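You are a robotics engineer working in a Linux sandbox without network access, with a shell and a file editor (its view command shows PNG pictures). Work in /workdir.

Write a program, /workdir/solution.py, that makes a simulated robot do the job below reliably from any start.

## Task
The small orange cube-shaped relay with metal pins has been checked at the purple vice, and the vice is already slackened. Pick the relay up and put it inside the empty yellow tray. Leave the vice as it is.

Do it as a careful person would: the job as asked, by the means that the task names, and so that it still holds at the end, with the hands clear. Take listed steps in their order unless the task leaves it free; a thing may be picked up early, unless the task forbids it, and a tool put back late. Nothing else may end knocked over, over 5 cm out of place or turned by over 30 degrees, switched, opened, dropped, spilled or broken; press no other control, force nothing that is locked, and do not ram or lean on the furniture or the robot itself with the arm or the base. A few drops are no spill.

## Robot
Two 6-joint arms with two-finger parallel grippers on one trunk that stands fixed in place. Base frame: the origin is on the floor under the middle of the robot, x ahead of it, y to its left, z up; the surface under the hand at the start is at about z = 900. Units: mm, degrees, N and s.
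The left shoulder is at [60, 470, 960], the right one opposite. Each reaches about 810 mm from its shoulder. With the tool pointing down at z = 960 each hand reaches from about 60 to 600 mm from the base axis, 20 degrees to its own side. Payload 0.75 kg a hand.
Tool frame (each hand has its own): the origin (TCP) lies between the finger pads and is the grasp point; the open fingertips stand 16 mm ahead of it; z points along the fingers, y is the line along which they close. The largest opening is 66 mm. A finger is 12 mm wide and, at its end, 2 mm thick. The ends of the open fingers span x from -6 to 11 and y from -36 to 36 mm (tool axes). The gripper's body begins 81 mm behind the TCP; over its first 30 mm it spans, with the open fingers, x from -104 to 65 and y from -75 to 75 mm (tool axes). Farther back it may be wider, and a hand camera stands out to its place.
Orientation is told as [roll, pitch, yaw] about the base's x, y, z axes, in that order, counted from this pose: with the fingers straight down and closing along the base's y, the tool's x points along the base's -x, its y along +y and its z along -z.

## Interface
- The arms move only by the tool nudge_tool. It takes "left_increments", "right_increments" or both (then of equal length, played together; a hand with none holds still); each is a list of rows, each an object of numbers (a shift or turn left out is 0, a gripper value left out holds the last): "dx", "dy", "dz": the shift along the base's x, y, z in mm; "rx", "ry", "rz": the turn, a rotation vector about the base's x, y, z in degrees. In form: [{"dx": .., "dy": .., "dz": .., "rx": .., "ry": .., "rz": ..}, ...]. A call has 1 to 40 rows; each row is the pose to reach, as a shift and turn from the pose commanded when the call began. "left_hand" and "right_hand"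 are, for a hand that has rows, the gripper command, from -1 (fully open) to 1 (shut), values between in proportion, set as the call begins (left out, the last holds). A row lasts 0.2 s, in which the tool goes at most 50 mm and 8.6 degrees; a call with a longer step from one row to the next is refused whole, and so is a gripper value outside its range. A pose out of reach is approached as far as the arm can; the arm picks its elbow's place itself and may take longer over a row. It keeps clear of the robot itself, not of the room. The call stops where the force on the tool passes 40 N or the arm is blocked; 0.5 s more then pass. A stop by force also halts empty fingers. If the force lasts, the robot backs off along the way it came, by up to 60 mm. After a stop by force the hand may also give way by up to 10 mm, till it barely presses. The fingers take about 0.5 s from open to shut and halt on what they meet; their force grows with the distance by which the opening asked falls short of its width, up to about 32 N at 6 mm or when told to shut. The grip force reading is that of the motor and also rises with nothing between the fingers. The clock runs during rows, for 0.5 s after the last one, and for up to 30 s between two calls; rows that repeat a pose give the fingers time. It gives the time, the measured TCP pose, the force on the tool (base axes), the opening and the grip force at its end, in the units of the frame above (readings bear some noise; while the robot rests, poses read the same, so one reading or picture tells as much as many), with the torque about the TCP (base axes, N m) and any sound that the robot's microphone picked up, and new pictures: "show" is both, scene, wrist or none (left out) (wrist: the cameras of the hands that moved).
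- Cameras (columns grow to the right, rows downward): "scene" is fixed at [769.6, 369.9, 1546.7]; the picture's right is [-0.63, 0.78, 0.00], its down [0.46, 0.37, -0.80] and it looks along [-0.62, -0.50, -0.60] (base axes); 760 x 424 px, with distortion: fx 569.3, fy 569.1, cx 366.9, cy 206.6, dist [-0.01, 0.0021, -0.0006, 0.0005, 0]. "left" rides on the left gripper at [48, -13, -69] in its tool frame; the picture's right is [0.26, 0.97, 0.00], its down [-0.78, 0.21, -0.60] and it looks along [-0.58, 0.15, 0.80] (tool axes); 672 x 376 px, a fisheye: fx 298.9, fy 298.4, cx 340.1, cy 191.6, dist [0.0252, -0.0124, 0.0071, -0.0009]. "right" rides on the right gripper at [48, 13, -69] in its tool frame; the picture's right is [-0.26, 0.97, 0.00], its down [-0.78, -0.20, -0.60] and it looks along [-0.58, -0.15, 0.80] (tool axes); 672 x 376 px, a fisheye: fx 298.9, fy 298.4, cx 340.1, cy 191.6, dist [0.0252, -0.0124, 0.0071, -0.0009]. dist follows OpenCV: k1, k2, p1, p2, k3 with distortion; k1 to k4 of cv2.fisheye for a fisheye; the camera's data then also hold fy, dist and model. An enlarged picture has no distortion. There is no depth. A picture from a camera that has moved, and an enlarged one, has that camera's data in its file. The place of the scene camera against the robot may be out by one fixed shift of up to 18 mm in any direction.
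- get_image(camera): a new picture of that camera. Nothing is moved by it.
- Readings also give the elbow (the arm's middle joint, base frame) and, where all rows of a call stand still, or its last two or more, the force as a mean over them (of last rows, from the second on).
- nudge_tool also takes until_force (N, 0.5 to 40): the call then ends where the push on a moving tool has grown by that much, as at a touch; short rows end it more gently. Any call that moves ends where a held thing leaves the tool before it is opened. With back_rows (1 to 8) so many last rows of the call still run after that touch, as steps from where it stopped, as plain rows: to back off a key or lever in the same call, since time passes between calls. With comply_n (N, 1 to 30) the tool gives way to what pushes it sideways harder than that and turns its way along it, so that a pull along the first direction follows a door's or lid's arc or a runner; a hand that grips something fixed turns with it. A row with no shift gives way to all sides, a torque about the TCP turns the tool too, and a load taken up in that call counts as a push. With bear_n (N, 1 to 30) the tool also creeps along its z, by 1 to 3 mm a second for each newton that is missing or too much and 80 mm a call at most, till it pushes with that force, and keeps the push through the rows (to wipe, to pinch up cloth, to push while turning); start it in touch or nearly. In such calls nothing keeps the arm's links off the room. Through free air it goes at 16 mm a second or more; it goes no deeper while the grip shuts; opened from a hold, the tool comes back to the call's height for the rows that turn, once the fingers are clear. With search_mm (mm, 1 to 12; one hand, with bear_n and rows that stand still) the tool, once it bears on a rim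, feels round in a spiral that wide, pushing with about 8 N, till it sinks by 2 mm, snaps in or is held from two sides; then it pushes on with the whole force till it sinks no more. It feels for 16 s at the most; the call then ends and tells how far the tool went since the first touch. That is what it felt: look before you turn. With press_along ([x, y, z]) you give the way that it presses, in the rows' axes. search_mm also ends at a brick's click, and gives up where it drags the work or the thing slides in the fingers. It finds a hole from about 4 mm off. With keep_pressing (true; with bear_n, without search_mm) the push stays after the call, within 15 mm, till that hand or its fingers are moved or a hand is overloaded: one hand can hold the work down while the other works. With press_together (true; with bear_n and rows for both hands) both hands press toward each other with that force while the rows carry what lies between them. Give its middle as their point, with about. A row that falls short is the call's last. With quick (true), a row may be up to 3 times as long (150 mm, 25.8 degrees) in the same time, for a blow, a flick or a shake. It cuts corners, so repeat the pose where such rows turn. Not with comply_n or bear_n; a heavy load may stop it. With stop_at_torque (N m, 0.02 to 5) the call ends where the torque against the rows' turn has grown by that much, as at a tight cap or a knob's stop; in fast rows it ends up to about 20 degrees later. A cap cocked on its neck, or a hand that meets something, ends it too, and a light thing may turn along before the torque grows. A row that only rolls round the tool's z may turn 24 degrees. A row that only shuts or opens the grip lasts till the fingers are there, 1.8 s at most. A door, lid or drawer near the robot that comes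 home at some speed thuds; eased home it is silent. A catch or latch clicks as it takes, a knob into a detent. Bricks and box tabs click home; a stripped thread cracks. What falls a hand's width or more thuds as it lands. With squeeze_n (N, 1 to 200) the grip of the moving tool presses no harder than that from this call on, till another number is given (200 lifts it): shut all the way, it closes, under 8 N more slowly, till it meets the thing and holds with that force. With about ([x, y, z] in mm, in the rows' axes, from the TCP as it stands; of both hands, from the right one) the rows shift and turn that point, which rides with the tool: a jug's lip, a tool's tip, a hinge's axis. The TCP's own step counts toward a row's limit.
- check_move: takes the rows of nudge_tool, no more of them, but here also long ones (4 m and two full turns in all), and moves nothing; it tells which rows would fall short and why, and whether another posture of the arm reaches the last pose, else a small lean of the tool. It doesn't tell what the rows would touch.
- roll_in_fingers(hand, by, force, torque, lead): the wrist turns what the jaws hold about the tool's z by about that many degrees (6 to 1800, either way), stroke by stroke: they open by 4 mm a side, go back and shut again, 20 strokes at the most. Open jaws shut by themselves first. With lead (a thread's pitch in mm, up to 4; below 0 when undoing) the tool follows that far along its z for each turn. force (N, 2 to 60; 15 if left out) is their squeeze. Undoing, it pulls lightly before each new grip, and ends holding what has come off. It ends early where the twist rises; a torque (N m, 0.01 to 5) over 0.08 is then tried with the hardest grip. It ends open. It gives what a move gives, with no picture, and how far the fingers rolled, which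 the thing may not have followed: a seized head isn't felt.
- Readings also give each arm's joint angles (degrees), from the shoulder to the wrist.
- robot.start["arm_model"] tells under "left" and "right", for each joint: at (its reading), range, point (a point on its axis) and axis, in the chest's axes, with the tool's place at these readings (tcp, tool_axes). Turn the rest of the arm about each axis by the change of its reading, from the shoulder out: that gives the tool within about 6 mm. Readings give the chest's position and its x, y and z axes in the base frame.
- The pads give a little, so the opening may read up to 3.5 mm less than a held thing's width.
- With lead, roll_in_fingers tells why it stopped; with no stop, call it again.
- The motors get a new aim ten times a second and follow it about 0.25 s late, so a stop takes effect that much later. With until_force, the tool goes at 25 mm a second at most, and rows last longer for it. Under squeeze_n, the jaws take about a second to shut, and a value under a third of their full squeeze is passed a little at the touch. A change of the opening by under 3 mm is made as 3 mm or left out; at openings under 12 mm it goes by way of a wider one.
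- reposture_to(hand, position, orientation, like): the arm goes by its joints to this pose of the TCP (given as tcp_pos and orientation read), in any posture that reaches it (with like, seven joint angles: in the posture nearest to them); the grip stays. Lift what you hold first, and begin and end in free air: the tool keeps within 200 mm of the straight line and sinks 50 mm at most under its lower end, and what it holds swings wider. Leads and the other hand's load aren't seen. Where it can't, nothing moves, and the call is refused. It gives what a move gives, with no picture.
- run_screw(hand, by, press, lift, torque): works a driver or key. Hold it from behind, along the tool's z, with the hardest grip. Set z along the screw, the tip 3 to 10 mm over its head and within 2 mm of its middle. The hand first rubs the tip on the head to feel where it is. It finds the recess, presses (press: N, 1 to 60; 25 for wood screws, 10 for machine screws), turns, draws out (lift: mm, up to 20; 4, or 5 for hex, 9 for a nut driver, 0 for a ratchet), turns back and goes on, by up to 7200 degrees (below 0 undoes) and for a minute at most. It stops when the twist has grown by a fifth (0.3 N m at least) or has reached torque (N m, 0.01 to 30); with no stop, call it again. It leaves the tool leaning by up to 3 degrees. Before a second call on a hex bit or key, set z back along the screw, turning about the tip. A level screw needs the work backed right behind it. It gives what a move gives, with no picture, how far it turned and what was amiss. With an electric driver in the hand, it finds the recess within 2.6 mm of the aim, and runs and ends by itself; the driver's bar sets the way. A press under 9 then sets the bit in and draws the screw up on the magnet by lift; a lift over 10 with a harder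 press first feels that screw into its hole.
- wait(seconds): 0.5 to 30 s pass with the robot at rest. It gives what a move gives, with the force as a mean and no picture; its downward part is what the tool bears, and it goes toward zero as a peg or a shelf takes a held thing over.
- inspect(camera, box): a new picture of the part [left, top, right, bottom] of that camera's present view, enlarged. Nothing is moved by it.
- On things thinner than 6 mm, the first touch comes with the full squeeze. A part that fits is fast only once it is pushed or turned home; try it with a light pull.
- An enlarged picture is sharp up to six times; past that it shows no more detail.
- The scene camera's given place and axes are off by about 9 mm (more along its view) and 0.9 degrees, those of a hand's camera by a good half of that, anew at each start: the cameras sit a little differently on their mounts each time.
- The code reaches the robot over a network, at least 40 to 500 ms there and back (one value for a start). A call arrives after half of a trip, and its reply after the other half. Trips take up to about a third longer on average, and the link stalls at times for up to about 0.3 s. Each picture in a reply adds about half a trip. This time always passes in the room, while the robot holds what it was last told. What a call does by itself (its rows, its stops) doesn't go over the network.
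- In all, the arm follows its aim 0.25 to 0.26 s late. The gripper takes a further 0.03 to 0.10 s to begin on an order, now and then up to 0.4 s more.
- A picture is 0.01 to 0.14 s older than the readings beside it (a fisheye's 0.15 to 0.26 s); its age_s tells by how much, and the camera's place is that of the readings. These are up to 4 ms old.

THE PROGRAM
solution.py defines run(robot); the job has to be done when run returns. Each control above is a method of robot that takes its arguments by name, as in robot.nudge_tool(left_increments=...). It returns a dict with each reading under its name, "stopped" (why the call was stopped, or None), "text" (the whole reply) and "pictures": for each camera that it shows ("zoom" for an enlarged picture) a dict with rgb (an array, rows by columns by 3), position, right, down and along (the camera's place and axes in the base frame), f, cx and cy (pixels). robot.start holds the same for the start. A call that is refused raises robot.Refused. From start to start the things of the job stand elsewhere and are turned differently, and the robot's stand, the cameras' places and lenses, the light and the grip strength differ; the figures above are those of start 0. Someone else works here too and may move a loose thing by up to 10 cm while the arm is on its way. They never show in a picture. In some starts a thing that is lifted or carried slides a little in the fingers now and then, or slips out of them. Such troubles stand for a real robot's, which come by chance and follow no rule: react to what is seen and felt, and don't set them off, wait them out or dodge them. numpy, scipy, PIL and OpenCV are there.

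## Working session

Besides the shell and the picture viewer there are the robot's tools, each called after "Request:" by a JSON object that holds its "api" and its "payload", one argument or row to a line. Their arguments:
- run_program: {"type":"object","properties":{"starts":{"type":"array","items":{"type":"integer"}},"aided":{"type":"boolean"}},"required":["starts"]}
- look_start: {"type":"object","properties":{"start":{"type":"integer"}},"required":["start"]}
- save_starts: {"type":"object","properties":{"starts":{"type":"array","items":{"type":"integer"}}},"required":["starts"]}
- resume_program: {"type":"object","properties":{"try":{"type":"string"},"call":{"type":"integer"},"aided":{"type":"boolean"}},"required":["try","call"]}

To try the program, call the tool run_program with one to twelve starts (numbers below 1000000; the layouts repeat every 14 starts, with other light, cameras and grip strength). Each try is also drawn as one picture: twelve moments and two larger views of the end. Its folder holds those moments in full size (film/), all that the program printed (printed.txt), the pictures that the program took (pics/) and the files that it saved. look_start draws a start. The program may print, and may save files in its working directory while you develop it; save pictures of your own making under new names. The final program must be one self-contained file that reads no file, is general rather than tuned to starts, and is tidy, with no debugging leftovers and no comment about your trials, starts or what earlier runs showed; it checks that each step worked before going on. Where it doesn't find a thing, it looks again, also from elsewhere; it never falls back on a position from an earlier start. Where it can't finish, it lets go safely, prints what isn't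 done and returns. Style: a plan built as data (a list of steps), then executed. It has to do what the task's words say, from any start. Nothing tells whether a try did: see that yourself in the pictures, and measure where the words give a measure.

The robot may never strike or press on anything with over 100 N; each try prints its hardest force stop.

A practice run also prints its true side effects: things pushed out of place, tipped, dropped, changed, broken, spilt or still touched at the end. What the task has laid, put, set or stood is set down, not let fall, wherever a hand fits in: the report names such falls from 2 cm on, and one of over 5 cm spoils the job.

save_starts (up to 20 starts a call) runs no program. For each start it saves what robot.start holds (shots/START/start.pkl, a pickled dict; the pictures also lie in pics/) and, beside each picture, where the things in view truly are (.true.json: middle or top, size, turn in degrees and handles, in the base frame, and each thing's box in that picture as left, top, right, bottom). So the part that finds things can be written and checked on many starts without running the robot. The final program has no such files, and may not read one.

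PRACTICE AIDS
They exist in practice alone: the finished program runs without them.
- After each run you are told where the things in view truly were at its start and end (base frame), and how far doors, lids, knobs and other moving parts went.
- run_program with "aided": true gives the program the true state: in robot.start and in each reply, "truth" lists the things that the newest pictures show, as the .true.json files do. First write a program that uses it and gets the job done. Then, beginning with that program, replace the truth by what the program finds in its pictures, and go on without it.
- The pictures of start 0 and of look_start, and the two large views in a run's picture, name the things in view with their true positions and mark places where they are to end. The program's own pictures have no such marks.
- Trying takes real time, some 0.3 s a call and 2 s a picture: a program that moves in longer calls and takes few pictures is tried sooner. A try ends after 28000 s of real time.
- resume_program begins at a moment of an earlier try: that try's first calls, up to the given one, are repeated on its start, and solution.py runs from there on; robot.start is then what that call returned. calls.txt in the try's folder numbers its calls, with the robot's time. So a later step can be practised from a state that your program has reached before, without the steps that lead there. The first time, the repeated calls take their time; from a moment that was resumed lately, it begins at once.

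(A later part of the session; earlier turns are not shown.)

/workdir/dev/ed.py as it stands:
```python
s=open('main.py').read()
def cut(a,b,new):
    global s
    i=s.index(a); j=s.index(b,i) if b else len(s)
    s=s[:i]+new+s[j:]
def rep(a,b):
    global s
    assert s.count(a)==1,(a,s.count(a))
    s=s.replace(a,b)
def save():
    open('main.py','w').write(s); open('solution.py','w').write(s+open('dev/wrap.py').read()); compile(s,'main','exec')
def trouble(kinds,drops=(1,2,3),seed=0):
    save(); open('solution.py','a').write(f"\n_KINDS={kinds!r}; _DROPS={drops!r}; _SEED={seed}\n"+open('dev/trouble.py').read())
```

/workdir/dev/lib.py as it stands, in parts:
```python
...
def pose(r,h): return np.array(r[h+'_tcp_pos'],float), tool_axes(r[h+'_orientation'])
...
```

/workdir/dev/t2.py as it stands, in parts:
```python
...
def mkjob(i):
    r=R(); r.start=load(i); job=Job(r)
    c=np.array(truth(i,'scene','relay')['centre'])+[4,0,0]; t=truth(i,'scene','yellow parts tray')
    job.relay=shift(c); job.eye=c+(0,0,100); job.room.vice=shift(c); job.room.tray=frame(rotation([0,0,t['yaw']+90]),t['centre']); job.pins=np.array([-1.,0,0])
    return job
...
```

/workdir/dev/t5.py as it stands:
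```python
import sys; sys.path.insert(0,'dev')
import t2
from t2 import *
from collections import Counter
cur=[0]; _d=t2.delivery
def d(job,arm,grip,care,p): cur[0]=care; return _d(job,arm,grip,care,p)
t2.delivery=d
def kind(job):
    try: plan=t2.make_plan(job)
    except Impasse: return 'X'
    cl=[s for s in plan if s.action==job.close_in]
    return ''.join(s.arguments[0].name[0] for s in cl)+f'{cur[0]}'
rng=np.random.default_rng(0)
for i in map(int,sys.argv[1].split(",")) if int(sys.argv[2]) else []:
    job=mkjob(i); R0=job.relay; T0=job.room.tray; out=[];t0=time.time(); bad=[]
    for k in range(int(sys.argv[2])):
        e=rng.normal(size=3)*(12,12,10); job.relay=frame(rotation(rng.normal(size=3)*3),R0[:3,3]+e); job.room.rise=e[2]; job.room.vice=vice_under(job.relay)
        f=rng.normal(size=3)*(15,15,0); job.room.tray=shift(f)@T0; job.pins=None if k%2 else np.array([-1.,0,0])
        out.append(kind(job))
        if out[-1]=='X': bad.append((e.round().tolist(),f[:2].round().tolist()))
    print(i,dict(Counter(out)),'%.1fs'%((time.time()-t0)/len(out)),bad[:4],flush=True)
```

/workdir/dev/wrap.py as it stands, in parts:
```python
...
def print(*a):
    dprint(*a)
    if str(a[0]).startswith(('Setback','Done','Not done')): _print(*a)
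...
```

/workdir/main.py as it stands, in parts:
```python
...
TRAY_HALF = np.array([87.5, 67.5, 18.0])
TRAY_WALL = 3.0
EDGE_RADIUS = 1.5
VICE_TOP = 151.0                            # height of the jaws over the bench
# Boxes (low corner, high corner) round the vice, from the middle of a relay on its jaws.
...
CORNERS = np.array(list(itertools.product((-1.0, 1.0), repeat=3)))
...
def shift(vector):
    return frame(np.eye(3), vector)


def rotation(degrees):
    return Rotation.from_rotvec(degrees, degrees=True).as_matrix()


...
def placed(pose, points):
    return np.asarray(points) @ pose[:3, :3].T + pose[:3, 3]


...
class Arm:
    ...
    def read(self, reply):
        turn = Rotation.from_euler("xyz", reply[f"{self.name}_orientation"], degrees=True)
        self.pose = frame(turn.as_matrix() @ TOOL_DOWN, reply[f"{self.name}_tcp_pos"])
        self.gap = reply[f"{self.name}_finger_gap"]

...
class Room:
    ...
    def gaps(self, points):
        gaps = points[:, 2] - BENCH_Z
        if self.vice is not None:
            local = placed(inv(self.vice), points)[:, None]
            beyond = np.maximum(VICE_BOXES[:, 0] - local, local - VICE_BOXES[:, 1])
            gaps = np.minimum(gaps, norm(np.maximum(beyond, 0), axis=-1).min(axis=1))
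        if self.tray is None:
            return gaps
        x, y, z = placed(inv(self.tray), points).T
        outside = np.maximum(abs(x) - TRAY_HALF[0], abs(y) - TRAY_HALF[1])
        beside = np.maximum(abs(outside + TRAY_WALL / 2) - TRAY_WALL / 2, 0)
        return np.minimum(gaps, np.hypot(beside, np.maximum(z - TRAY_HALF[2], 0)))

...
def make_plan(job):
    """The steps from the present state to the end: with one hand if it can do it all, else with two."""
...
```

```bash
cd /workdir && for r in 9 13; do echo == $r; grep -E "tray\[|^[a-zA-Z]|miss" runs/015_start$r/dev.txt | cut -c1-110 | tr -s ' ' | sed 's/rot \[-*0.0, -*0.0,/yaw/'; done; echo == 3;  sed -n '/^forced drop/,$p' runs/015_start3/dev.txt | grep -E "tray\[|relay\[|^[a-zA-Z]" | cut -c1-110 | tr -s ' ' | head -30; echo == 11;  sed -n '/^forced drop/,$p' runs/015_start11/dev.txt | grep -E "tray\[|relay\[|^[a-zA-Z]" | cut -c1-110 | tr -s ' ' | head
```

```text
== 9
 tray[4] [504.5, 386.4, 918.0] yaw 111.2] score 0.74
move the free hand aside
close in on the relay
 miss [ 48.2 -1.1 -121.1] [-3.6 2.9 -6.3]
 miss [ 7.2 -8.6 -50.2] [ 0.1 -0.6 0. ]
 miss [ 2.3 0.8 -43.7] [ 0.3 -1. 1.2]
 miss [ 1.1 -2.3 -3.3] [-0.2 -0. -0.8]
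 miss [-1.5 0.6 0.3] [0.6 0.1 0.5]
grip the relay
lift the relay
look at the tray
 tray[34] [508.9, 386.2, 918.0] yaw 106.1] score 0.78
bring the relay over the tray
forced drop
Setback: the relay slipped out of the fingers
 tray[42] [505.2, 385.6, 918.0] yaw 111.2] score 0.63
move the free hand aside
close in on the relay
 tray[48] [508.6, 388.2, 918.0] yaw 106.4] score 0.75
 miss [ 42.2 -3.3 -99.1] [-0.9 2.5 -4. ]
 tray[53] [513.2, 390.2, 918.0] yaw 105.6] score 0.74
 miss [ 7. -4.6 -56.4] [ 1.4 -0.7 -1.1]
 tray[58] [514.9, 392.3, 918.0] yaw 104.3] score 0.74
 miss [-3.6 -2.1 -2.7] [-2.1 -2.1 2. ]
 tray[63] [506.0, 395.3, 918.0] yaw 105.2] score 0.72
 miss [-9.3 0.7 -0.3] [-1.3 0.1 -2. ]
 tray[68] [503.9, 393.4, 918.0] yaw 101.7] score 0.72
 miss [-4.5 2.6 -1.5] [-2.6 0.4 -3.1]
 tray[73] [502.0, 391.8, 918.0] yaw 102.7] score 0.72
 miss [-2. 2.6 -2.9] [ 3. -0. 1.5]
grip the relay
lift the relay
look at the tray
 tray[83] [488.9, 373.2, 918.0] yaw 104.3] score 0.78
bring the relay over the tray
 tray[88] [492.7, 376.4, 918.0] yaw 105.4] score 0.76
set the relay down
let go
clear the left hand away
clear the right hand away
see that the relay lies in the tray
 tray[101] [482.1, 367.6, 918.0] yaw 109.4] score 0.73
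Done: the relay lies in the yellow tray.
== 13
 tray[4] [395.0, -258.0, 918.0] yaw 95.4] score 0.66
move the free hand aside
close in on the relay
 miss [ 39.3 -7.2 -107.3] [-0.8 5.6 0.7]
 miss [ 3.3 -2.5 -47.4] [ 1.3 0.5 -0.5]
 miss [-5.3 1.3 -4.6] [ 1. 0.7 -0.7]
 miss [-0.9 0. 0.8] [-0.7 -0.2 -0. ]
grip the relay
lift the relay
hold the relay out to the other hand
forced drop
Setback: the relay slipped out of the fingers
 tray[34] [394.9, -258.2, 918.0] yaw 95.5] score 0.65
move the free hand aside
close in on the relay
 miss [ 39.6 -18.9 -109.9] [-0.2 -1.8 -2. ]
 miss [ 5.7 -4.6 -54.3] [-0.8 -0. 0.6]
 miss [ 7.5 -0.5 -0.1] [-0.1 -0.2 -0.1]
 miss [-1.8 -0.8 1. ] [-0. 0.2 -0.2]
grip the relay
lift the relay
look at the tray
 tray[63] [451.9, -278.4, 918.0] yaw 95.4] score 0.72
bring the relay over the tray
 tray[68] [454.6, -291.2, 918.0] yaw 93.7] score 0.74
set the relay down
let go
clear the left hand away
clear the right hand away
see that the relay lies in the tray
 tray[81] [450.9, -321.1, 918.0] yaw 94.2] score 0.65
Done: the relay lies in the yellow tray.
== 3
forced drop
Setback: the relay slipped out of the fingers
 relay[49] None score 0.45
 relay[51] None score 0.38
 relay[55] None score 0.46
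 relay[57] None score 0.38
 relay[61] None score 0.41
 relay[63] None score 0.26
 relay[67] None score 0.42
 relay[69] None score 0.22
 relay[73] None score 0.26
 relay[75] None score 0.33
 relay[80] None score 0.48
 relay[82] None score 0.28
 relay[84] None score 0.30
 relay[88] [488.6, -90.7, 925.6] rot [-1.5, 2.7, 30.3] score 0.50
 tray[90] [513.2, -9.7, 918.0] rot [0.0, -0.0, 47.3] score 0.69
clear the left hand away
clear the right hand away
Done: the relay lies in the yellow tray.
== 11
forced drop
Setback: the relay slipped out of the fingers
 relay[54] [589.0, 26.6, 924.3] rot [-3.2, -1.6, -29.1] score 0.60
 tray[56] [476.4, -143.2, 918.0] rot [0.0, -0.0, 44.1] score 0.62
take the empty fingers away
set the relay down safely
clear the left hand away
clear the right hand away
Not done: the relay has not been seen safely in the yellow tray, since the arms cannot reach both the relay an
```

```bash
cd /workdir && python3 - <<'E'
exec(open('dev/ed.py').read())
rep("        return np.minimum(gaps, np.hypot(beside, np.maximum(z - TRAY_HALF[2], 0)))","        return np.minimum(gaps, np.hypot(beside, np.maximum(z - TRAY_HALF[2], 0)) - TRAY_DOUBT)")
rep("TRAY_WALL = 3.0\n","TRAY_WALL = 3.0\nTRAY_DOUBT = 4.0                            # extra room for the tray, whose place is known least well\n")
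save()
E
cat > dev/t10.py <<'E'
import sys; sys.path.insert(0,'dev')
sys.argv=['','0','0']
from t5 import *
for i in range(14):
    job=mkjob(i); k=kind(job); out=[i,k,'| before pick:']
    T=job.room.tray; cl=[s for s in t2.make_plan(job) if s.action==job.close_in]
    moved=[]
    for a in range(0,360,45):
        M=shift(rotation([0,0,a])@[100,0,0])@T; job.room.tray=None
        c=placed(M,CORNERS*TRAY_HALF)+[0,0,0.]; c[:,2]=1000
        job.room.tray=M
        e=placed(M,[(x,y,0) for x in np.linspace(-87,87,9) for y in np.linspace(-67,67,9)]); v=job.room.vice[:3,3]
        if ((e[:,0]>v[0]+8)&(e[:,0]<v[0]+200)&(abs(e[:,1]-v[1]+5)<73)).any() or M[0,3]<v[0]+30: continue
        moved.append((a,M))
    for a,M in moved: job.room.tray=M; out.append(f'{a}:{kind(job)}')
    out.append('| held:')
    job.holder,job.grip=cl[-1].arguments; job.relay=job.holder.pose@inv(job.grip)
    for a,M in moved: job.room.tray=M; out.append(f'{a}:{kind(job)}')
    print(*out,flush=True)
E
python3 dev/t10.py; python3 dev/t5.py 0,1,2,3,4,5,6,7,8,9,10,11,12,13 20
```

```text
0 l1.0 | before pick: 0:lr1.0 45:l1.0 90:l1.0 135:l1.0 225:l1.0 270:lr1.0 315:lr1.0 | held: 0:0.6 45:1.0 90:0.6 135:1.0 225:1.0 270:r1.0 315:r1.0
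1 l1.0 | before pick: 0:l1.0 225:l1.0 270:l1.0 315:l1.0 | held: 0:1.0 225:1.0 270:1.0 315:1.0
2 l1.0 | before pick: 0:lr1.0 45:l1.0 90:l1.0 270:lr1.0 315:lr1.0 | held: 0:r1.0 45:1.0 90:1.0 270:r1.0 315:r1.0
3 lr1.0 | before pick: 0:lr0.6 270:lr1.0 315:lr1.0 | held: 0:0.3 270:1.0 315:0.6
4 lr1.0 | before pick: 0:lr0.6 45:lr0.6 90:lr1.0 135:lr1.0 225:lr1.0 270:lr1.0 315:lr1.0 | held: 0:0.6 45:0.6 90:1.0 135:1.0 225:1.0 270:1.0 315:1.0
5 l1.0 | before pick: 0:l1.0 45:l1.0 90:l1.0 270:l1.0 315:l1.0 | held: 0:1.0 45:1.0 90:1.0 270:1.0 315:1.0
6 lr1.0 | before pick: 0:lr1.0 225:lr1.0 270:lr1.0 315:lr1.0 | held: 0:1.0 225:1.0 270:1.0 315:1.0
7 lr1.0 | before pick: 0:lr0.6 270:lr1.0 315:lr1.0 | held: 0:0.3 270:1.0 315:0.6
8 lr1.0 | before pick: 0:lr1.0 45:lr0.6 270:lr1.0 315:lr1.0 | held: 0:1.0 45:0.6 270:1.0 315:1.0
9 l1.0 | before pick: 0:l1.0 270:l1.0 315:l1.0 | held: 0:1.0 270:1.0 315:1.0
10 lr1.0 | before pick: 0:lr1.0 45:lr1.0 90:l1.0 270:lr1.0 315:lr1.0 | held: 0:1.0 45:1.0 90:1.0 270:1.0 315:1.0
11 lr1.0 | before pick: 0:lr1.0 45:lr1.0 90:l1.0 135:l1.0 225:lr1.0 270:lr1.0 315:lr1.0 | held: 0:1.0 45:1.0 90:1.0 135:1.0 225:1.0 270:1.0 315:1.0
12 lr1.0 | before pick: 0:lr0.6 45:lr0.6 90:lr1.0 135:lr1.0 225:lr1.0 270:lr1.0 315:lr1.0 | held: 0:0.3 45:0.3 90:0.6 135:1.0 225:1.0 270:1.0 315:1.0
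13 lr1.0 | before pick: 0:lr1.0 45:lr1.0 90:lr1.0 270:lr1.0 315:lr1.0 | held: 0:1.0 45:1.0 90:1.0 270:1.0 315:1.0
0 {'l1.0': 20} 0.0s []
1 {'l1.0': 20} 0.0s []
2 {'l1.0': 16, 'lr1.0': 4} 0.1s []
3 {'lr1.0': 19, 'lr0.6': 1} 0.3s []
4 {'lr1.0': 20} 0.0s []
5 {'l1.0': 20} 0.0s []
6 {'lr1.0': 20} 0.4s []
7 {'lr1.0': 20} 0.1s []
8 {'lr1.0': 20} 0.3s []
9 {'l1.0': 20} 0.0s []
10 {'lr1.0': 18, 'l1.0': 2} 0.2s []
11 {'lr1.0': 20} 0.1s []
12 {'lr1.0': 20} 0.1s []
13 {'lr1.0': 20} 0.1s []
```

```bash
cd /workdir && wc -l main.py && sed -n 1,400p main.py
```

```text
1148 main.py
"""Take the relay off the vice and set it down inside the yellow tray.

The scene camera gives the rough places; the hand cameras, calibrated against
their own fingers, guide the last stretch.  Where one arm cannot reach both the
relay and the tray, the relay is passed to the other hand.  The plan is a list
of steps; each checks its own result, and a setback leads to a new plan.

Poses are 4 x 4 matrices in the base frame; units are mm, degrees and N.
"""
import itertools
from collections import namedtuple

import cv2
import numpy as np
from numpy.linalg import inv, norm
from scipy.spatial.transform import Rotation

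# The things.
BENCH_Z = 900.0
RELAY_HALF = np.array([14.0, 14.0, 13.0])
RELAY_AREA = 1080.0                         # what it shows from a slant, mm2
PIN_LENGTH = 8.0
TRAY_HALF = np.array([87.5, 67.5, 18.0])
TRAY_WALL = 3.0
TRAY_DOUBT = 4.0                            # extra room for the tray, whose place is known least well
EDGE_RADIUS = 1.5
VICE_TOP = 151.0                            # height of the jaws over the bench
# Boxes (low corner, high corner) round the vice, from the middle of a relay on its jaws.
VICE_BOXES = np.array([
    [(-38, -68, -55), (36, 58, -13)],       # jaws
    [(-72, -36, -140), (-20, 26, -22)],     # sliding head
    [(-10, -46, -164), (75, 36, -15)],      # neck
    [(60, -46, -164), (182, 36, -52)],      # body and anvil
    [(8, -78, -164), (200, 68, -145)],      # foot
    [(160, -26, -135), (228, 16, -95)],     # slide
    [(-105, -105, -125), (-70, 95, -98)],   # screw bar
], float)

# The hands, in the tool frame.
OPEN_GAP = 66.0
PAD = np.array([3.0, 0.0, 9.0])             # where the middle of the held relay belongs
FINGER_EDGES = (                            # outline of the open +y finger: from, to, samples
    ((8.0, 34.9, 16.0), (18.4, 56.0, -35.0), 24),
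    ((-2.1, 33.0, 14.0), (-21.1, 38.2, -40.0), 24),
    ((5.0, 33.0, 15.8), (-2.0, 33.0, 15.4), 4),
)
FINGER_HULL = (                             # of the shut +y finger, as far as the camera sees it
    (9, 0, 17), (9, 3, 17), (-3, 0, 17), (19, 24, -35), (24, 24, -45), (22, 52, -52), (-22, 0, -40),
    (-30, 50, -60), (-30, 0, -110), (20, 60, -80))
LOOK_FROM = ((30.0, 0.0, -105.0), (5.0, 0.0, -45.0))    # stops on the way in to a grip
BODY_GAP = (21.0, 29.0)                     # openings that mean a grip on two plain faces
EMPTY_GAP = 15.0
MAX_SLIDE = 6.0                             # in a grip that is fit for carrying
NARROW_GAP = 46.0                           # the opening for letting go, and for tight places

# Motion.
FULL_REACH = 603.0                          # shoulder to wrist
LINK_RADIUS = 35.0
TRAVEL_Z = BENCH_Z + 225.0
HOVER = 60.0
LIFT = 25.0
CARE_LEVELS = (1.0, 0.6, 0.3)               # shares of the full margins, tried in turn
MAX_PLANS = 12

UP = np.array([0.0, 0.0, 1.0])
TOOL_DOWN = np.diag([-1.0, 1.0, -1.0])
CORNERS = np.array(list(itertools.product((-1.0, 1.0), repeat=3)))
FACES = np.vstack([np.eye(3), -np.eye(3)])
EDGES = np.array([pair for pair in itertools.combinations(FACES, 2) if pair[0] @ pair[1] == 0])


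class Setback(Exception):
    """A step did not give its result, so a new plan is needed."""


class Impasse(Exception):
    """No plan can finish the job."""


# ---------------------------------------------------------------- geometry

def unit(vectors):
    return vectors / norm(vectors, axis=-1, keepdims=True)


def frame(axes, origin):
    pose = np.eye(4)
    pose[:3, :3], pose[:3, 3] = axes, origin
    return pose


def shift(vector):
    return frame(np.eye(3), vector)


def rotation(degrees):
    return Rotation.from_rotvec(degrees, degrees=True).as_matrix()


def rotation_vector(axes):
    return Rotation.from_matrix(axes).as_rotvec(degrees=True)


def placed(pose, points):
    return np.asarray(points) @ pose[:3, :3].T + pose[:3, 3]


def angle(a, b):
    return np.degrees(np.arctan2(norm(np.cross(a, b)), np.dot(a, b)))


def distance(a, b):
    return norm(a[:3, 3] - b[:3, 3])


def nearest_face(pose, direction):
    """The face normal of a box, in the box's own axes, that points most nearly this way."""
    return FACES[np.argmax(FACES @ pose[:3, :3].T @ direction)]


def stood(pose, eye, height):
    """A sighted box, set level and slid along the line of sight till its middle is at this height."""
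    top = pose[:3, :3] @ nearest_face(pose, UP)
    sight = pose[:3, 3] - eye
    return frame(rotation(np.degrees(np.cross(top, UP))) @ pose[:3, :3],
                 eye + sight * (height - eye[2]) / sight[2])


def settled(relay, eye):
    """A sighted relay, stood on the bench or on the vice's jaws if it shows at about that height."""
    for height in BENCH_Z + RELAY_HALF[2] + np.array([0, VICE_TOP]):
        if abs(relay[2, 3] - height) < 25 + 0.05 * norm(relay[:3, 3] - eye) and eye[2] > height + 30:
            return stood(relay, eye, height)
    return relay


def grip_on(inward, across, lean):
    """Tool pose in the relay's frame: closing along `across`, leaning from `inward`."""
    axes = np.column_stack([np.cross(across, inward), across, inward]) @ rotation([0, -lean, 0])
    return frame(axes, -axes @ PAD)


# ------------------------------------------------------------------ vision

class View:
    """A picture with its camera; `offset` corrects the camera's place, in its own axes."""

    def __init__(self, picture, offset=(0.0, 0.0, 0.0)):
        self.rgb = picture["rgb"]
        self.axes = np.column_stack([picture["right"], picture["down"], picture["along"]])
        self.stated = frame(self.axes, picture["position"])
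        self.eye = placed(self.stated, offset)
        self.focal = np.array([picture["f"], picture.get("fy", picture["f"])])
        self.centre = np.array([picture["cx"], picture["cy"]])
        self.fisheye = picture.get("model") == "fisheye"
        self.dist = np.array(picture.get("dist", np.zeros(5)), float)
        self.open = np.ones(self.rgb.shape[:2], np.uint8)       # 0 where the hand blocks the view

    def project(self, local):
        """Pixels of points given in the camera's axes (hand cameras and enlargements)."""
        if not self.fisheye:
            return self.centre + self.focal * local[..., :2] / local[..., 2:]
        side = norm(local[..., :2], axis=-1, keepdims=True) + 1e-9
        theta = np.arctan2(side, local[..., 2:])
        bent = theta * np.polyval([*self.dist[::-1], 1.0], theta ** 2)
        return self.centre + self.focal * local[..., :2] * bent / side

    def pixels(self, points):
        return self.project((points - self.eye) @ self.axes)

    def block(self, points):
        """Mark what lies behind the hull of these points as hidden."""
        hull = cv2.convexHull(self.pixels(points).astype(np.int32))
        cv2.fillConvexPoly(self.open, hull, 0)
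        cv2.polylines(self.open, [hull], True, 0, 8)

    def rays(self, pixels):
        ideal = ((np.asarray(pixels, float) - self.centre) / self.focal).reshape(-1, 1, 2)
        undistort = cv2.fisheye.undistortPoints if self.fisheye else cv2.undistortPoints
        flat = undistort(ideal, np.eye(3), self.dist).reshape(-1, 2)
        return unit(np.column_stack([flat, np.ones(len(flat))])) @ self.axes.T


def gradients(rgb, blur=1.2):
    level = cv2.GaussianBlur(np.log(rgb.astype(np.float32) + 12), (0, 0), blur)
    return cv2.Sobel(level, cv2.CV_32F, 1, 0) / 8, cv2.Sobel(level, cv2.CV_32F, 0, 1) / 8


def sampled(image, pixels):
    return cv2.remap(image, pixels.astype(np.float32), None, cv2.INTER_LINEAR)


def camera_offset(views, mount):
    """Where a hand camera truly sits: the shift that lays the fingers' outline on its pictures."""
    edges = [(np.multiply(a, (1, side, 1)), np.multiply(b, (1, side, 1)), count)
             for a, b, count in FINGER_EDGES for side in (-1, 1)]
    points = np.vstack([np.linspace(a, b, count + 1)[1:] for a, b, count in edges])
    onward = points + np.vstack([np.tile(unit(b - a), (count, 1)) for a, b, count in edges])
    points, onward = placed(inv(mount), points), placed(inv(mount), onward)
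    slopes = [gradients(view.rgb) for view in views]
    best = np.zeros(3)
    for count, step in ((11, (1.0, 1.0, 2.0)), (4, (0.25, 0.25, 0.5))):
        trials = best + np.array(list(itertools.product(range(-count, count + 1), repeat=3))) * step
        pixels = views[0].project(points - trials[:, None])
        way = unit(views[0].project(onward - trials[:, None]) - pixels).astype(np.float32)
        score = 0.0
        for slope_x, slope_y in slopes:
            gx, gy = sampled(slope_x, pixels), sampled(slope_y, pixels)
            across = norm(gy * way[..., :1] - gx * way[..., 1:], axis=-1)
            along = norm(gx * way[..., :1] + gy * way[..., 1:], axis=-1)
            edge = np.maximum(across - 1.5 * along, 0)
            score = score + (edge / (edge + 0.03)).mean(axis=1)
        best = trials[np.argmax(score)]
    return best


def colours(rgb):
    """Red, green, blue and the hue in degrees from red toward yellow."""
    red, green, blue = cv2.split(cv2.GaussianBlur(rgb.astype(np.float32), (0, 0), 0.8))
    return red, green, blue, 60 * (green - blue) / np.maximum(red - np.minimum(green, blue), 1)


def orange(rgb):
    """Masks of what is surely and what is possibly the relay's colour."""
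    red, green, _, hue = colours(rgb)
    redness = (red - green) / (red + 10)
    sure = (redness > 0.45) & (hue > -8) & (hue < 19) & (red > 60)
    shaded = (redness > 0.38) & (hue > -12) & (hue < 21) & (red > 18)
    glaring = (red > 215) & (red - green > 40) & (hue > -8) & (hue < 30)
    return sure, shaded | glaring


def yellow(rgb):
    """Masks of what is surely and what is possibly the tray's colour."""
    red, green, blue, hue = colours(rgb)
    depth = (red - blue) / (red + 10)
    sure = (depth > 0.62) & (hue > 37) & (hue < 64) & (red > 60)
    shaded = (depth > 0.5) & (hue > 35) & (hue < 66) & (red > 30)
    glaring = (depth > 0.28) & (hue > 37) & (hue < 66) & (red > 170)
    return sure, shaded | glaring


def patches(masks, speck, bridge):
    """Outlines (pixels) of the coloured patches, largest first; near pieces count as one."""
    sure, possible = masks
    mask = cv2.morphologyEx(possible.astype(np.uint8), cv2.MORPH_OPEN, np.ones((speck, speck)))
    count, labels = cv2.connectedComponents(mask)
    mask = (np.bincount(labels[sure & (mask > 0)], minlength=count) >= 3 * speck ** 2)[labels]
    count, labels = cv2.connectedComponents(cv2.dilate(mask.astype(np.uint8), np.ones((bridge, bridge))))
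    labels = labels * mask
    sizes = np.bincount(labels.ravel(), minlength=count)[1:]
    outlines = []
    for label in np.argsort(-sizes)[:8] + 1:
        pieces, _ = cv2.findContours((labels == label).astype(np.uint8),
                                     cv2.RETR_EXTERNAL, cv2.CHAIN_APPROX_NONE)
        outlines.append(np.vstack(pieces)[:, 0])
    return outlines


def rough_place(view, outline):
    """The middle of a relay that would show this outline."""
    rays = view.rays(cv2.convexHull(outline)[:, 0])
    sight = unit(rays.min(axis=0) + rays.max(axis=0))
    solid_angle = norm(np.cross(rays, np.roll(rays, 1, axis=0)).sum(axis=0)) / 2
    return view.eye + sight * np.sqrt(RELAY_AREA / max(solid_angle, 1e-9))


def clue_maps(view, coloured, grain):
    """For each pixel: its share of the colour, its edge (as a doubled angle), whether it counts."""
    def spread(image):
        return sum(cv2.GaussianBlur(image.astype(np.float32), (0, 0), width * grain)
                   for width in (0.5, 2.5)) / 2

    gx, gy = gradients(view.rgb, grain)
    cos, sin = (gx * gx - gy * gy).sum(axis=-1), (2 * gx * gy).sum(axis=-1)
    scale = np.hypot(cos, sin) + (0.1 / grain) ** 2
    counts = cv2.erode(view.open, np.ones((int(4 * grain),) * 2), borderValue=0)
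    return cv2.merge([spread(coloured), spread(cos / scale), spread(sin / scale), counts.astype(np.float32)])


def box_evidence(view, clues, grain, half, axes, middles):
    """How well boxes at these poses suit the picture (0 to about 0.75), and over how many pixels.

    A box should have the colour just inside its outline but not just outside it,
    and the picture should have an edge wherever the box shows one.
    """
    first, second = EDGES[:, 0], EDGES[:, 1]
    spots = (((first + second) * (half - 0.3 * EDGE_RADIUS))[:, None]
             + (np.cross(first, second) * half)[:, None] * np.linspace(-0.9, 0.9, 10)[:, None])
    pixels = view.pixels(spots.reshape(-1, 3) @ axes.transpose(0, 2, 1) + middles[:, None])
    steps = np.gradient(pixels.reshape(len(axes), *spots.shape[:2], 2), axis=2).reshape(pixels.shape)
    length = norm(steps, axis=-1) + 1e-9
    nx, ny = -steps[..., 1] / length, steps[..., 0] / length
    _, cos, sin, counts = np.moveaxis(sampled(clues, pixels), -1, 0)
    eye = np.einsum("nij,ni->nj", axes, view.eye - middles)
    facing = [np.repeat((eye @ face.T - abs(face) @ half) / norm(eye, axis=1, keepdims=True),
                        spots.shape[1], axis=1) for face in (first, second)]
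    side = (np.sign(facing[0]) - np.sign(facing[1])) / 2
    outline = counts * length * abs(side)
    shown = outline + counts * length * np.clip(np.minimum(*facing) / 0.3, 0, 1)
    outward = 2 * grain * np.stack([nx * side, ny * side], axis=-1)
    contrast = (sampled(clues, pixels - outward) - sampled(clues, pixels + outward))[..., 0]
    edge = cos * (nx * nx - ny * ny) + sin * 2 * nx * ny
    extent = (outline + shown).sum(axis=1) + 1e-9
    return (contrast * outline + edge * shown).sum(axis=1) / extent, extent / 2


def fit_box(view, coloured, grain, half, guesses, shifts, turns):
    """Agreement and pose of the box that suits the picture best, narrowed down from random trials.

    `grain` is the blur of an edge in mm; the rows of `shifts` and `turns` tell how
    far a guess may well be off.
    """
    scale = view.focal[0] / norm(guesses[0][:3, 3] - view.eye)
    grain = max(grain * scale, 1.0)
    clues = clue_maps(view, coloured, grain)
    random = np.random.default_rng(0)
    fits = []
    for guess in guesses:
        mean, spread = np.zeros(6), np.eye(6)
        for count in [1200] + [250] * 22:
            trials = random.multivariate_normal(mean, spread, count)
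            axes = rotation(trials[:, 3:] @ turns) @ guess[:3, :3]
            middles = guess[:3, 3] + trials[:, :3] @ shifts
            agreement, extent = box_evidence(view, clues, grain, half, axes, middles)
            merit = (agreement - 0.2) * extent / (9 * half[0] * scale) - 0.008 * (trials ** 2).sum(axis=1)
            best = np.argsort(-merit)[:25]
            moves = trials[best] - mean
            mean, spread = trials[best].mean(axis=0), 0.3 * spread + 0.7 * moves.T @ moves / len(best)
        fits.append((merit[best[0]], agreement[best[0]], frame(axes[best[0]], middles[best[0]])))
    return max(fits, key=lambda fit: fit[0])[1:]


def fit_relay(view, expected=None):
    """The relay's pose in an enlarged picture, or None."""
    sure, possible = orange(view.rgb)
    outlines = patches((sure, possible), 5, 5)
    if not outlines:
        return None
    sight = rough_place(view, outlines[0]) - view.eye
    if expected is None:
        guesses = [frame(rotation([0, 0, yaw]), view.eye + share * sight)
                   for share in (1.0, 0.8) for yaw in (0, 30, -30)]
        turns, least = np.diag([6.0, 6.0, 15.0]), 0.48
    else:
        sights = (unit(sight) * norm(expected[:3, 3] - view.eye), sight, 0.8 * sight)
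        guesses = [frame(expected[:3, :3], view.eye + line) for line in sights] + [expected]
        turns, least = np.diag([6.0, 6.0, 6.0]), 0.4
    coloured = (possible | (view.rgb > (245, 190, 190)).all(axis=-1)).astype(np.float32)
    agreement, pose = fit_box(view, coloured, 0.4, RELAY_HALF, guesses,
                              5 * np.eye(3) + 0.1 * np.outer(unit(sight), sight), turns)
    body = placed(pose, np.array(list(itertools.product(np.linspace(-0.8, 0.8, 5), repeat=3))) * RELAY_HALF)
    filled = sampled(coloured, view.pixels(body)[None]).mean()
    return pose if agreement > least and filled > least + 0.1 else None


def pin_face(view, relay):
    """The face with the pins (a normal in the relay's axes) if the picture shows it, else None."""
    slope = norm(np.concatenate(gradients(view.rgb), axis=-1), axis=-1)
    grid = np.stack(np.meshgrid(*[np.linspace(-9.5, 9.5, 40)] * 2), axis=-1)
    sight = view.eye - relay[:3, 3]
    marks = {}
    for index, face in enumerate(FACES):
        if angle(relay[:3, :3] @ face, view.eye - placed(relay, face * RELAY_HALF)) < 72:
            spots = face * RELAY_HALF + grid @ np.eye(3)[face == 0]
            per_mm = sampled(slope, view.pixels(placed(relay, spots))) * view.focal[0] / norm(sight)
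            marks[index] = np.percentile(per_mm, 85)
    busiest = max(marks, key=marks.get)
    return FACES[busiest] if marks[busiest] > 0.35 else None


def fit_tray(view, expected=None):
    """The tray's pose in a picture, or None."""
    sure, possible = yellow(view.rgb)
    height = BENCH_Z + TRAY_HALF[2]
    for outline in patches((sure, possible & (view.open > 0)), 3, 15)[:3]:
        rays = view.rays(outline)
        rays = rays[rays[:, 2] < -0.15]
        if len(rays) < 120:
            continue
        spots = view.eye + rays * (height - view.eye[2]) / rays[:, 2:]
        (x, y), sides, _ = cv2.minAreaRect(spots[:, :2].astype(np.float32))
        if not 1.5 * TRAY_HALF[1] < max(sides) < 5 * TRAY_HALF[0]:
            continue
        middle = np.array([x, y, height])
        guesses = [frame(rotation([0, 0, yaw]), middle) for yaw in range(0, 180, 30)]
        if expected is not None and norm(expected[:3, 3] - middle) < 2 * TRAY_HALF[0]:
            guesses.append(expected)
        tilt = 3.0 if view.fisheye else 0.7
        agreement, pose = fit_box(view, possible, 1.5, TRAY_HALF, guesses,
                                  np.diag([35.0, 35.0, 8.0]), np.diag([tilt, tilt, 15.0]))
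        if agreement > 0.48:
            return stood(pose, view.eye, height)
    return None


# ----------------------------------------------------- reach and clearance

def hand_shape(*gaps):
    """Points on the hand (tool frame) at these openings, and the room that each should be given."""
```

```bash
cd /workdir && sed -n 400,790p main.py
```

```text
    """Points on the hand (tool frame) at these openings, and the room that each should be given."""
    fingers = [(x, side * (gap / 2 + 2 + 0.41 * back), 16 - back, 3 + 0.2 * back)
               for gap in gaps for back in np.linspace(7, 87, 9) for side in (-1, 1)
               for x in (max(-2 - 0.35 * back, -28), min(8 + 0.2 * back, 28))]
    body = [(x, y, z, 20) for z in (-81, -120, -170)
            for x in np.linspace(-104, 65, 7) for y in np.linspace(-75, 75, 7)
            if z == -81 or x in (-104, 65) or abs(y) == 75]
    camera = [(48, y, -69, 18) for y in (-13, 13)]
    shape = np.array(fingers + body + camera)
    return shape[:, :3], shape[:, 3]


OPEN_HAND = hand_shape(OPEN_GAP)
NARROW_HAND = hand_shape(NARROW_GAP)
CLOSING_HAND = {gap: hand_shape(*np.arange(gap, BODY_GAP[0], -6)) for gap in (OPEN_GAP, NARROW_GAP)}


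def relay_shape(pins):
    """Corner points of the relay in its own frame, with the pins' ends where they are known."""
    body = CORNERS * RELAY_HALF
    return body if pins is None else np.vstack([body, CORNERS * 0.6 * RELAY_HALF * (1 - abs(pins))
                                                + pins * (RELAY_HALF + PIN_LENGTH)])


def reach(care):
    """The span from shoulder to wrist that a plan may count on."""
    return FULL_REACH - 14 * care


class Arm:
    """One arm: its latest readings, its camera and what it can reach."""

    def __init__(self, name, start):
        model = start["arm_model"][name]
        joints = np.array(model["point"])
        self.name = name
        self.shoulder = joints[1] + start["chest position"]
        self.upper = norm(joints[3] - joints[1])
        self.fore = norm(joints[5] - joints[3])
        self.hand = norm(model["tcp"] - joints[5])
        self.rest = frame(TOOL_DOWN, self.shoulder * (1, 0.94, 1) + (190, 0, 220))
        self.engaged = False        # whether its fingers may be round something
        self.meetings = []          # poses at which it has held the relay out to the other hand
        self.skew = np.eye(4)       # how far off its own reading the other hand saw the relay there
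        self.read(start)
        self.finger_views = [View(start["pictures"][name])]
        self.mount = inv(self.pose) @ self.finger_views[0].stated

    def read(self, reply):
        turn = Rotation.from_euler("xyz", reply[f"{self.name}_orientation"], degrees=True)
        self.pose = frame(turn.as_matrix() @ TOOL_DOWN, reply[f"{self.name}_tcp_pos"])
        self.gap = reply[f"{self.name}_finger_gap"]

    def heading(self, point):
        return np.degrees(np.arctan2(point[1] - self.shoulder[1], point[0] - self.shoulder[0]))

    def wrist(self, pose):
        return pose[:3, 3] - self.hand * pose[:3, 2]

    def elbow(self, wrist):
        span = norm(wrist - self.shoulder)
        way = (wrist - self.shoulder) / span
        along = (span ** 2 + self.upper ** 2 - self.fore ** 2) / (2 * span)
        rise = np.sqrt(max(self.upper ** 2 - along ** 2, 0))
        return self.shoulder + along * way + rise * unit(UP - way[2] * way)

    def can_take(self, pose, care):
        """Whether the pose is in reach, with the wrist clear of its stops and of its dead point."""
        wrist = self.wrist(pose)
        if not 230 < norm(wrist - self.shoulder) <= reach(care) or abs(self.heading(wrist)) > 110:
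            return False
        forearm = wrist - self.elbow(wrist)
        hinge = np.cross(forearm, pose[:3, 2])
        return (10 + 10 * care < angle(forearm, pose[:3, 2]) < 125 - 4 * care
                and angle(hinge, pose[:3, 1]) < 150 - 15 * care
                and angle(hinge, np.cross(UP, wrist - self.shoulder)) < 130 - 15 * care)

    def drawn_in(self, pose, care=1.0):
        """The pose, moved level toward the shoulder as far as it takes to be in reach."""
        line = self.wrist(pose) - self.shoulder
        excess = norm(line[:2]) - np.sqrt(max(reach(care) ** 2 - line[2] ** 2, 0))
        return shift(-max(excess, 0) * unit(line * (1, 1, 0))) @ pose

    def between(self, start, goal, shares):
        """Poses on the way from start to goal; the hand turns without winding up the wrist."""
        ends = []
        for pose in (start, goal):
            heading = self.heading(self.wrist(pose))
            turn = rotation_vector(rotation([0, 0, -heading]) @ pose[:3, :3] @ TOOL_DOWN)
            ends.append(np.concatenate([pose[:3, 3], [heading], turn]))
        blends = [ends[0] + share * (ends[1] - ends[0]) for share in shares]
        return [self.drawn_in(frame(rotation([0, 0, blend[3]]) @ rotation(blend[4:]) @ TOOL_DOWN,
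                                    blend[:3]), care=0) for blend in blends]


class Room:
    """What the arms have to keep clear of; `care` (0 to 1) scales the margins that they keep."""

    def __init__(self):
        self.vice = None
        self.tray = None

    def gaps(self, points):
        gaps = points[:, 2] - BENCH_Z
        if self.vice is not None:
            local = placed(inv(self.vice), points)[:, None]
            beyond = np.maximum(VICE_BOXES[:, 0] - local, local - VICE_BOXES[:, 1])
            gaps = np.minimum(gaps, norm(np.maximum(beyond, 0), axis=-1).min(axis=1))
        if self.tray is None:
            return gaps
        x, y, z = placed(inv(self.tray), points).T
        outside = np.maximum(abs(x) - TRAY_HALF[0], abs(y) - TRAY_HALF[1])
        beside = np.maximum(abs(outside + TRAY_WALL / 2) - TRAY_WALL / 2, 0)
        return np.minimum(gaps, np.hypot(beside, np.maximum(z - TRAY_HALF[2], 0)) - TRAY_DOUBT)

    def in_tray(self, point):
        x, y, z = placed(inv(self.tray), point)
        return max(abs(x) - TRAY_HALF[0], abs(y) - TRAY_HALF[1]) < -10 and z < TRAY_HALF[2]

    def spare(self, arm, pose, shape, care):
        """The least room that is left beyond the margins, for the hand and the arm's links."""
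        wrist = arm.wrist(pose)
        elbow = arm.elbow(wrist)
        links = np.vstack([np.linspace(arm.shoulder, elbow, 9)[3:], np.linspace(elbow, wrist, 11)])
        points, margins = shape
        gaps = self.gaps(np.vstack([placed(pose, points), links]))
        margins = np.concatenate([care * margins, np.full(len(links), LINK_RADIUS + care * 15)])
        return (gaps - margins).min()

    def allows(self, arm, poses, shape, care):
        return (all(arm.can_take(pose, care) for pose in poses)
                and all(self.spare(arm, pose, shape, care) >= 0 for pose in poses))

    def route(self, arm, start, goal, shape):
        """Waypoints to the goal, straight or by way of the travel height; None if all are blocked."""
        def raised(pose):
            return arm.drawn_in(shift(UP * max(TRAVEL_Z - pose[2, 3], 0)) @ pose)

        def clear(a, b):
            shares = np.linspace(0, 1, 3 + int(distance(a, b) / 25))[1:]
            return all(self.spare(arm, pose, shape, 1) >= least for pose in arm.between(a, b, shares))

        least = min(0, self.spare(arm, start, shape, 1) - 2, self.spare(arm, goal, shape, 1) - 2)
        top, end = raised(start), raised(goal)
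        arch = arm.drawn_in(shift(UP * 70) @ arm.between(top, end, [0.5])[0])
        options = [[goal], [end, goal], [top, goal], [top, end, goal], [top, arch, end, goal]]
        for stops in options[0 if distance(start, goal) < 300 else 3:]:
            if all(clear(a, b) for a, b in zip([start] + stops, stops)):
                return stops
        return None


# ----------------------------------------------------------------- choices

def vice_under(relay):
    """The vice's pose, from that of the relay on its jaws."""
    ahead = relay[:3, :3] @ nearest_face(relay, FACES[0])
    return frame(rotation([0, 0, np.degrees(np.arctan2(ahead[1], ahead[0]))]),
                 (*relay[:2, 3], BENCH_Z + VICE_TOP + RELAY_HALF[2]))


def laden_hand(grip):
    """The hand's shape together with the relay that it holds."""
    corners = placed(inv(grip), CORNERS * (RELAY_HALF + PIN_LENGTH / 2))
    return np.vstack([NARROW_HAND[0], corners]), np.concatenate([NARROW_HAND[1], np.full(8, 12.0)])


def lookout(room, arm, spot):
    """A pose at travel height from which the hand's camera sees the spot past the fingers."""
    heading = rotation([0, 0, arm.heading(spot)])
    for lean in range(10, 70, 5):
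        axes = heading @ rotation([0, -lean, 0]) @ TOOL_DOWN
        sight = axes @ rotation([0, -16, 0]) @ UP
        eye = axes @ arm.mount[:3, 3]
        pose = frame(axes, spot - eye + sight * (TRAVEL_Z + eye[2] - spot[2]) / sight[2])
        if room.allows(arm, [pose], OPEN_HAND, 1):
            return pose
    return None


def approach(pose):
    """The stops on the way in to a grip, ending with the grip itself."""
    return [pose @ shift(back) for back in LOOK_FROM] + [pose]


def pick_stops(relay, grip, care):
    return approach(relay @ grip) + [shift(UP * LIFT * care) @ relay @ grip]


def pick_room(room, arm, relay, grip, gap, care):
    """The room to spare in picking the relay up; it is judged on the relay as it must stand."""
    standing = settled(relay, relay[:3, 3] + 200 * UP)
    return min(room.spare(arm, pose, CLOSING_HAND[gap], care) for pose in pick_stops(standing, grip, care))


def can_pick(room, arm, relay, grip, care):
    return (all(arm.can_take(pose, care) for pose in pick_stops(relay, grip, care))
            and pick_room(room, arm, relay, grip, NARROW_GAP, care) >= 0)


def grips_from_above(room, arm, relay, pins, leans, care):
    """Grips on two plain faces that this arm can come in to and lift from, best first.

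    While the pins have not been seen, a careful grip comes from the robot's side,
    so that the hand's camera sees the face that the scene camera cannot.
    """
    inward = nearest_face(relay, -UP)
    sides = [face for face in FACES if face @ inward == 0 and (pins is None or face @ pins == 0)]
    sides.sort(key=lambda face: -(relay[:3, :3] @ face)[1])
    for across in sides[:1] if pins is None and care > 0.4 else sides:
        for lean in leans:
            grip = grip_on(inward, across, lean)
            if can_pick(room, arm, relay, grip, care):
                yield grip


def tray_spots(tray):
    """Points on the tray's floor well clear of its walls, the middle first."""
    spots = sorted(itertools.product((0, -20, 20, -38, 38), (0, -18, 18)), key=norm)
    return placed(tray, [(x, y, TRAY_WALL - TRAY_HALF[2]) for x, y in spots])


def landing(room, arm, grip, pins, spots, care):
    """A tool pose that sets the held relay down on one of the spots as flat as may be, or None."""
    def axes_for(lean, heading=0):
        return rotation([0, 0, heading]) @ rotation([0, -lean, 0]) @ TOOL_DOWN

    def tilt(lean):
        relay = frame(axes_for(lean), np.zeros(3)) @ held
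        return angle(relay[:3, :3] @ nearest_face(relay, UP), UP)

    held = inv(grip)
    corners = placed(held, relay_shape(pins))
    for lean in sorted(np.arange(0, 51, 2.5), key=tilt):
        if tilt(lean) > 6 + 30 * (1 - care):
            break
        options = []
        for swing in (0, -20, 20, -40, 40):
            axes = axes_for(lean, arm.heading(spots[0]) + swing)
            origins = spots - (*(axes @ held[:3, 3])[:2], (corners @ axes.T)[:, 2].min())
            spans = norm(origins + UP * HOVER - arm.hand * axes[:, 2] - arm.shoulder, axis=1)
            options += [(index, frame(axes, origins[index])) for index in np.flatnonzero(spans <= reach(care))]
        for _, pose in sorted(options, key=lambda option: option[0]):
            if room.allows(arm, [shift(UP * rise) @ pose for rise in (0, HOVER / 2, HOVER)], NARROW_HAND, care):
                return pose
    return None


def grips_from_other_hand(grip, pins):
    """Grips on the two faces beside the holding fingers, from the side that these leave free."""
    closing = FACES[np.argmax(FACES @ grip[:3, 1])]
    for outward in sorted(FACES, key=lambda face: -face @ grip[:3, 2]):
        across = np.cross(outward, closing)
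        if across.any() and angle(outward, grip[:3, 2]) < 70 and (pins is None or across @ pins == 0):
            for lean, sign in itertools.product((15, 25, 5), (1, -1)):
                yield grip_on(-outward, sign * across, lean)


def meeting(room, giver, taker, grip, taken, care):
    """The giver's pose, over the bench if may be, at which the taker can get the grip `taken`.

    The two arms do not quite agree on places, so the taker keeps some reach in hand.
    """
    def basis(first, toward):
        second = unit(toward - first * (toward @ first))
        return np.column_stack([first, second, np.cross(first, second)])

    in_relay = basis(unit(grip[:3, 2] - taken[:3, 2]), grip[:3, 0])
    across = unit((taker.shoulder - giver.shoulder) * (0, 1, 0))
    ahead = np.arange(max(room.vice[0, 3] + 80, 400), 330, -35)
    for x, roll, y in itertools.product(ahead, np.radians((45, 60, 30)), (0, -40, 40)):
        axes = basis(across, np.array([np.sin(roll), 0, -np.cos(roll)])) @ in_relay.T
        relay = frame(axes, (x, y, TRAVEL_Z + 20))
        if any(distance(relay @ grip, tried) < 20 for tried in giver.meetings):
            continue
        shown = relay @ giver.skew
        farther = shift(35 * care * unit(relay[:3, 3] - taker.shoulder)) @ shown
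        if taker.can_take(farther @ taken, care) and all(
                room.allows(arm, approach(pose), OPEN_HAND, care + 0.3)
                for arm, pose in ((giver, relay @ grip), (taker, relay @ taken), (taker, shown @ taken))):
            return relay @ grip
    return None


# --------------------------------------------------------------- the robot

class Job:
    """The robot, what is known of the things, and the steps that a plan is made of."""

    def __init__(self, robot):
        self.robot = robot
        self.arms = [Arm(name, robot.start) for name in ("left", "right")]
        self.room = Room()
        self.offsets = {name: np.zeros(3) for name in ("scene", "left", "right")}
        self.relay = None           # its pose, None while it is lost
        self.pins = None            # its face with the pins, None while unknown
        self.holder = None          # the arm that holds it
        self.grip = None            # that arm's tool pose in the relay's frame
        self.laid_down = False      # whether it has been set down, and not gripped since
        self.last_places = {}       # of the relay and the tray
        self.tries = 0              # how often the fingers have gone for it since the last grip
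        self.seen_close = False     # whether a hand has had a close look at the relay

    def other(self, arm):
        return self.arms[arm is self.arms[0]]

    # Moving.

    def play(self, arm, poses, **options):
        """Send the arm through the poses; tells why it stopped early, if it did."""
        origin = arm.pose
        for first in range(0, len(poses), 40):
            batch = poses[first:first + 40]
            rows = [dict(zip(("dx", "dy", "dz", "rx", "ry", "rz"),
                             map(float, (*(pose[:3, 3] - origin[:3, 3]),
                                         *rotation_vector(pose[:3, :3] @ origin[:3, :3].T)))))
                    for pose in batch]
            reply = self.robot.nudge_tool(**{f"{arm.name}_increments": rows}, **options)
            self.take_in(reply)
            if reply["stopped"]:
                return reply["stopped"]
            origin = batch[-1]
        return None

    def take_in(self, reply):
        for arm in self.arms:
            arm.read(reply)
        if self.holder:
            self.relay = self.holder.pose @ inv(self.grip)
            self.last_places["relay"] = self.relay[:3, 3]
            if self.holder.gap < EMPTY_GAP:
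                self.holder = self.relay = None
                raise Setback("the relay slipped out of the fingers")

    def move(self, arm, *stops, pace=25.0):
        """Go straight from stop to stop, easing in and out; `pace` is the mean step of a row."""
        poses = []
        for start, goal in zip((arm.pose, *stops), stops):
            way = [start] + arm.between(start, goal, np.linspace(0, 1, 7)[1:])
            widest = max(max(distance(a, b) / pace, norm(rotation_vector(b[:3, :3] @ a[:3, :3].T)) / 4.5)
                         for a, b in zip(way, way[1:]))
            shares = np.linspace(0, 1, 3 + int(6 * widest))[1:]
            poses += arm.between(start, goal, [*(shares ** 2 * (3 - 2 * shares)), 1])
        stopped = self.play(arm, poses)
        if stopped:
            raise Setback(f"the {arm.name} arm was stopped: {stopped}")
        if distance(arm.pose, stops[-1]) > 50:
            raise Setback(f"the {arm.name} arm fell short")

    def travel(self, arm, goal):
        shape = laden_hand(self.grip) if arm is self.holder else OPEN_HAND
        stops = self.room.route(arm, arm.pose, goal, shape)
        if stops is None:
            raise Setback(f"the {arm.name} arm has no clear way")
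        for stop in stops[:-1]:
            if min(distance(stop, arm.pose), distance(stop, goal)) > 15:
                self.move(arm, stop)
        self.move(arm, goal)

    def set_gap(self, arm, gap):
        self.play(arm, [arm.pose] * 4, **{f"{arm.name}_hand": float(1 - 2 * gap / OPEN_GAP)})

    # Looking.

    def picture(self, camera):
        picture = self.robot.get_image(camera=camera)["pictures"][camera]
        if camera == "scene":
            return View(picture)
        arm = self.arms[camera == "right"]
        if arm.gap > OPEN_GAP - 1 and len(arm.finger_views) < 3:
            arm.finger_views.append(View(picture))
            self.offsets[camera] = camera_offset(arm.finger_views, arm.mount)
        view = self.view_of(camera, picture)
        for side in (-1, 1):
            view.block(placed(arm.pose, np.add(FINGER_HULL, (0, arm.gap / 2, 0)) * (1, side, 1)))
        if arm is self.holder:
            view.block(placed(arm.pose @ inv(self.grip), relay_shape(self.pins)))
        return view

    def view_of(self, camera, picture):
        view = View(picture, self.offsets[camera])
        for arm in self.arms:
            if arm.name == camera:
                arm.pose = view.stated @ inv(arm.mount)
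        return view

    def enlarged(self, camera, view, outline):
        low, high = outline.min(axis=0), outline.max(axis=0)
        size = np.array(view.rgb.shape[1::-1])
        half = max(0.8 * (high - low).max(), size[0] / 12 if view.fisheye else size[1] / 12)
        box = np.clip([(low + high) / 2 - half, (low + high) / 2 + half], 0, size)
```

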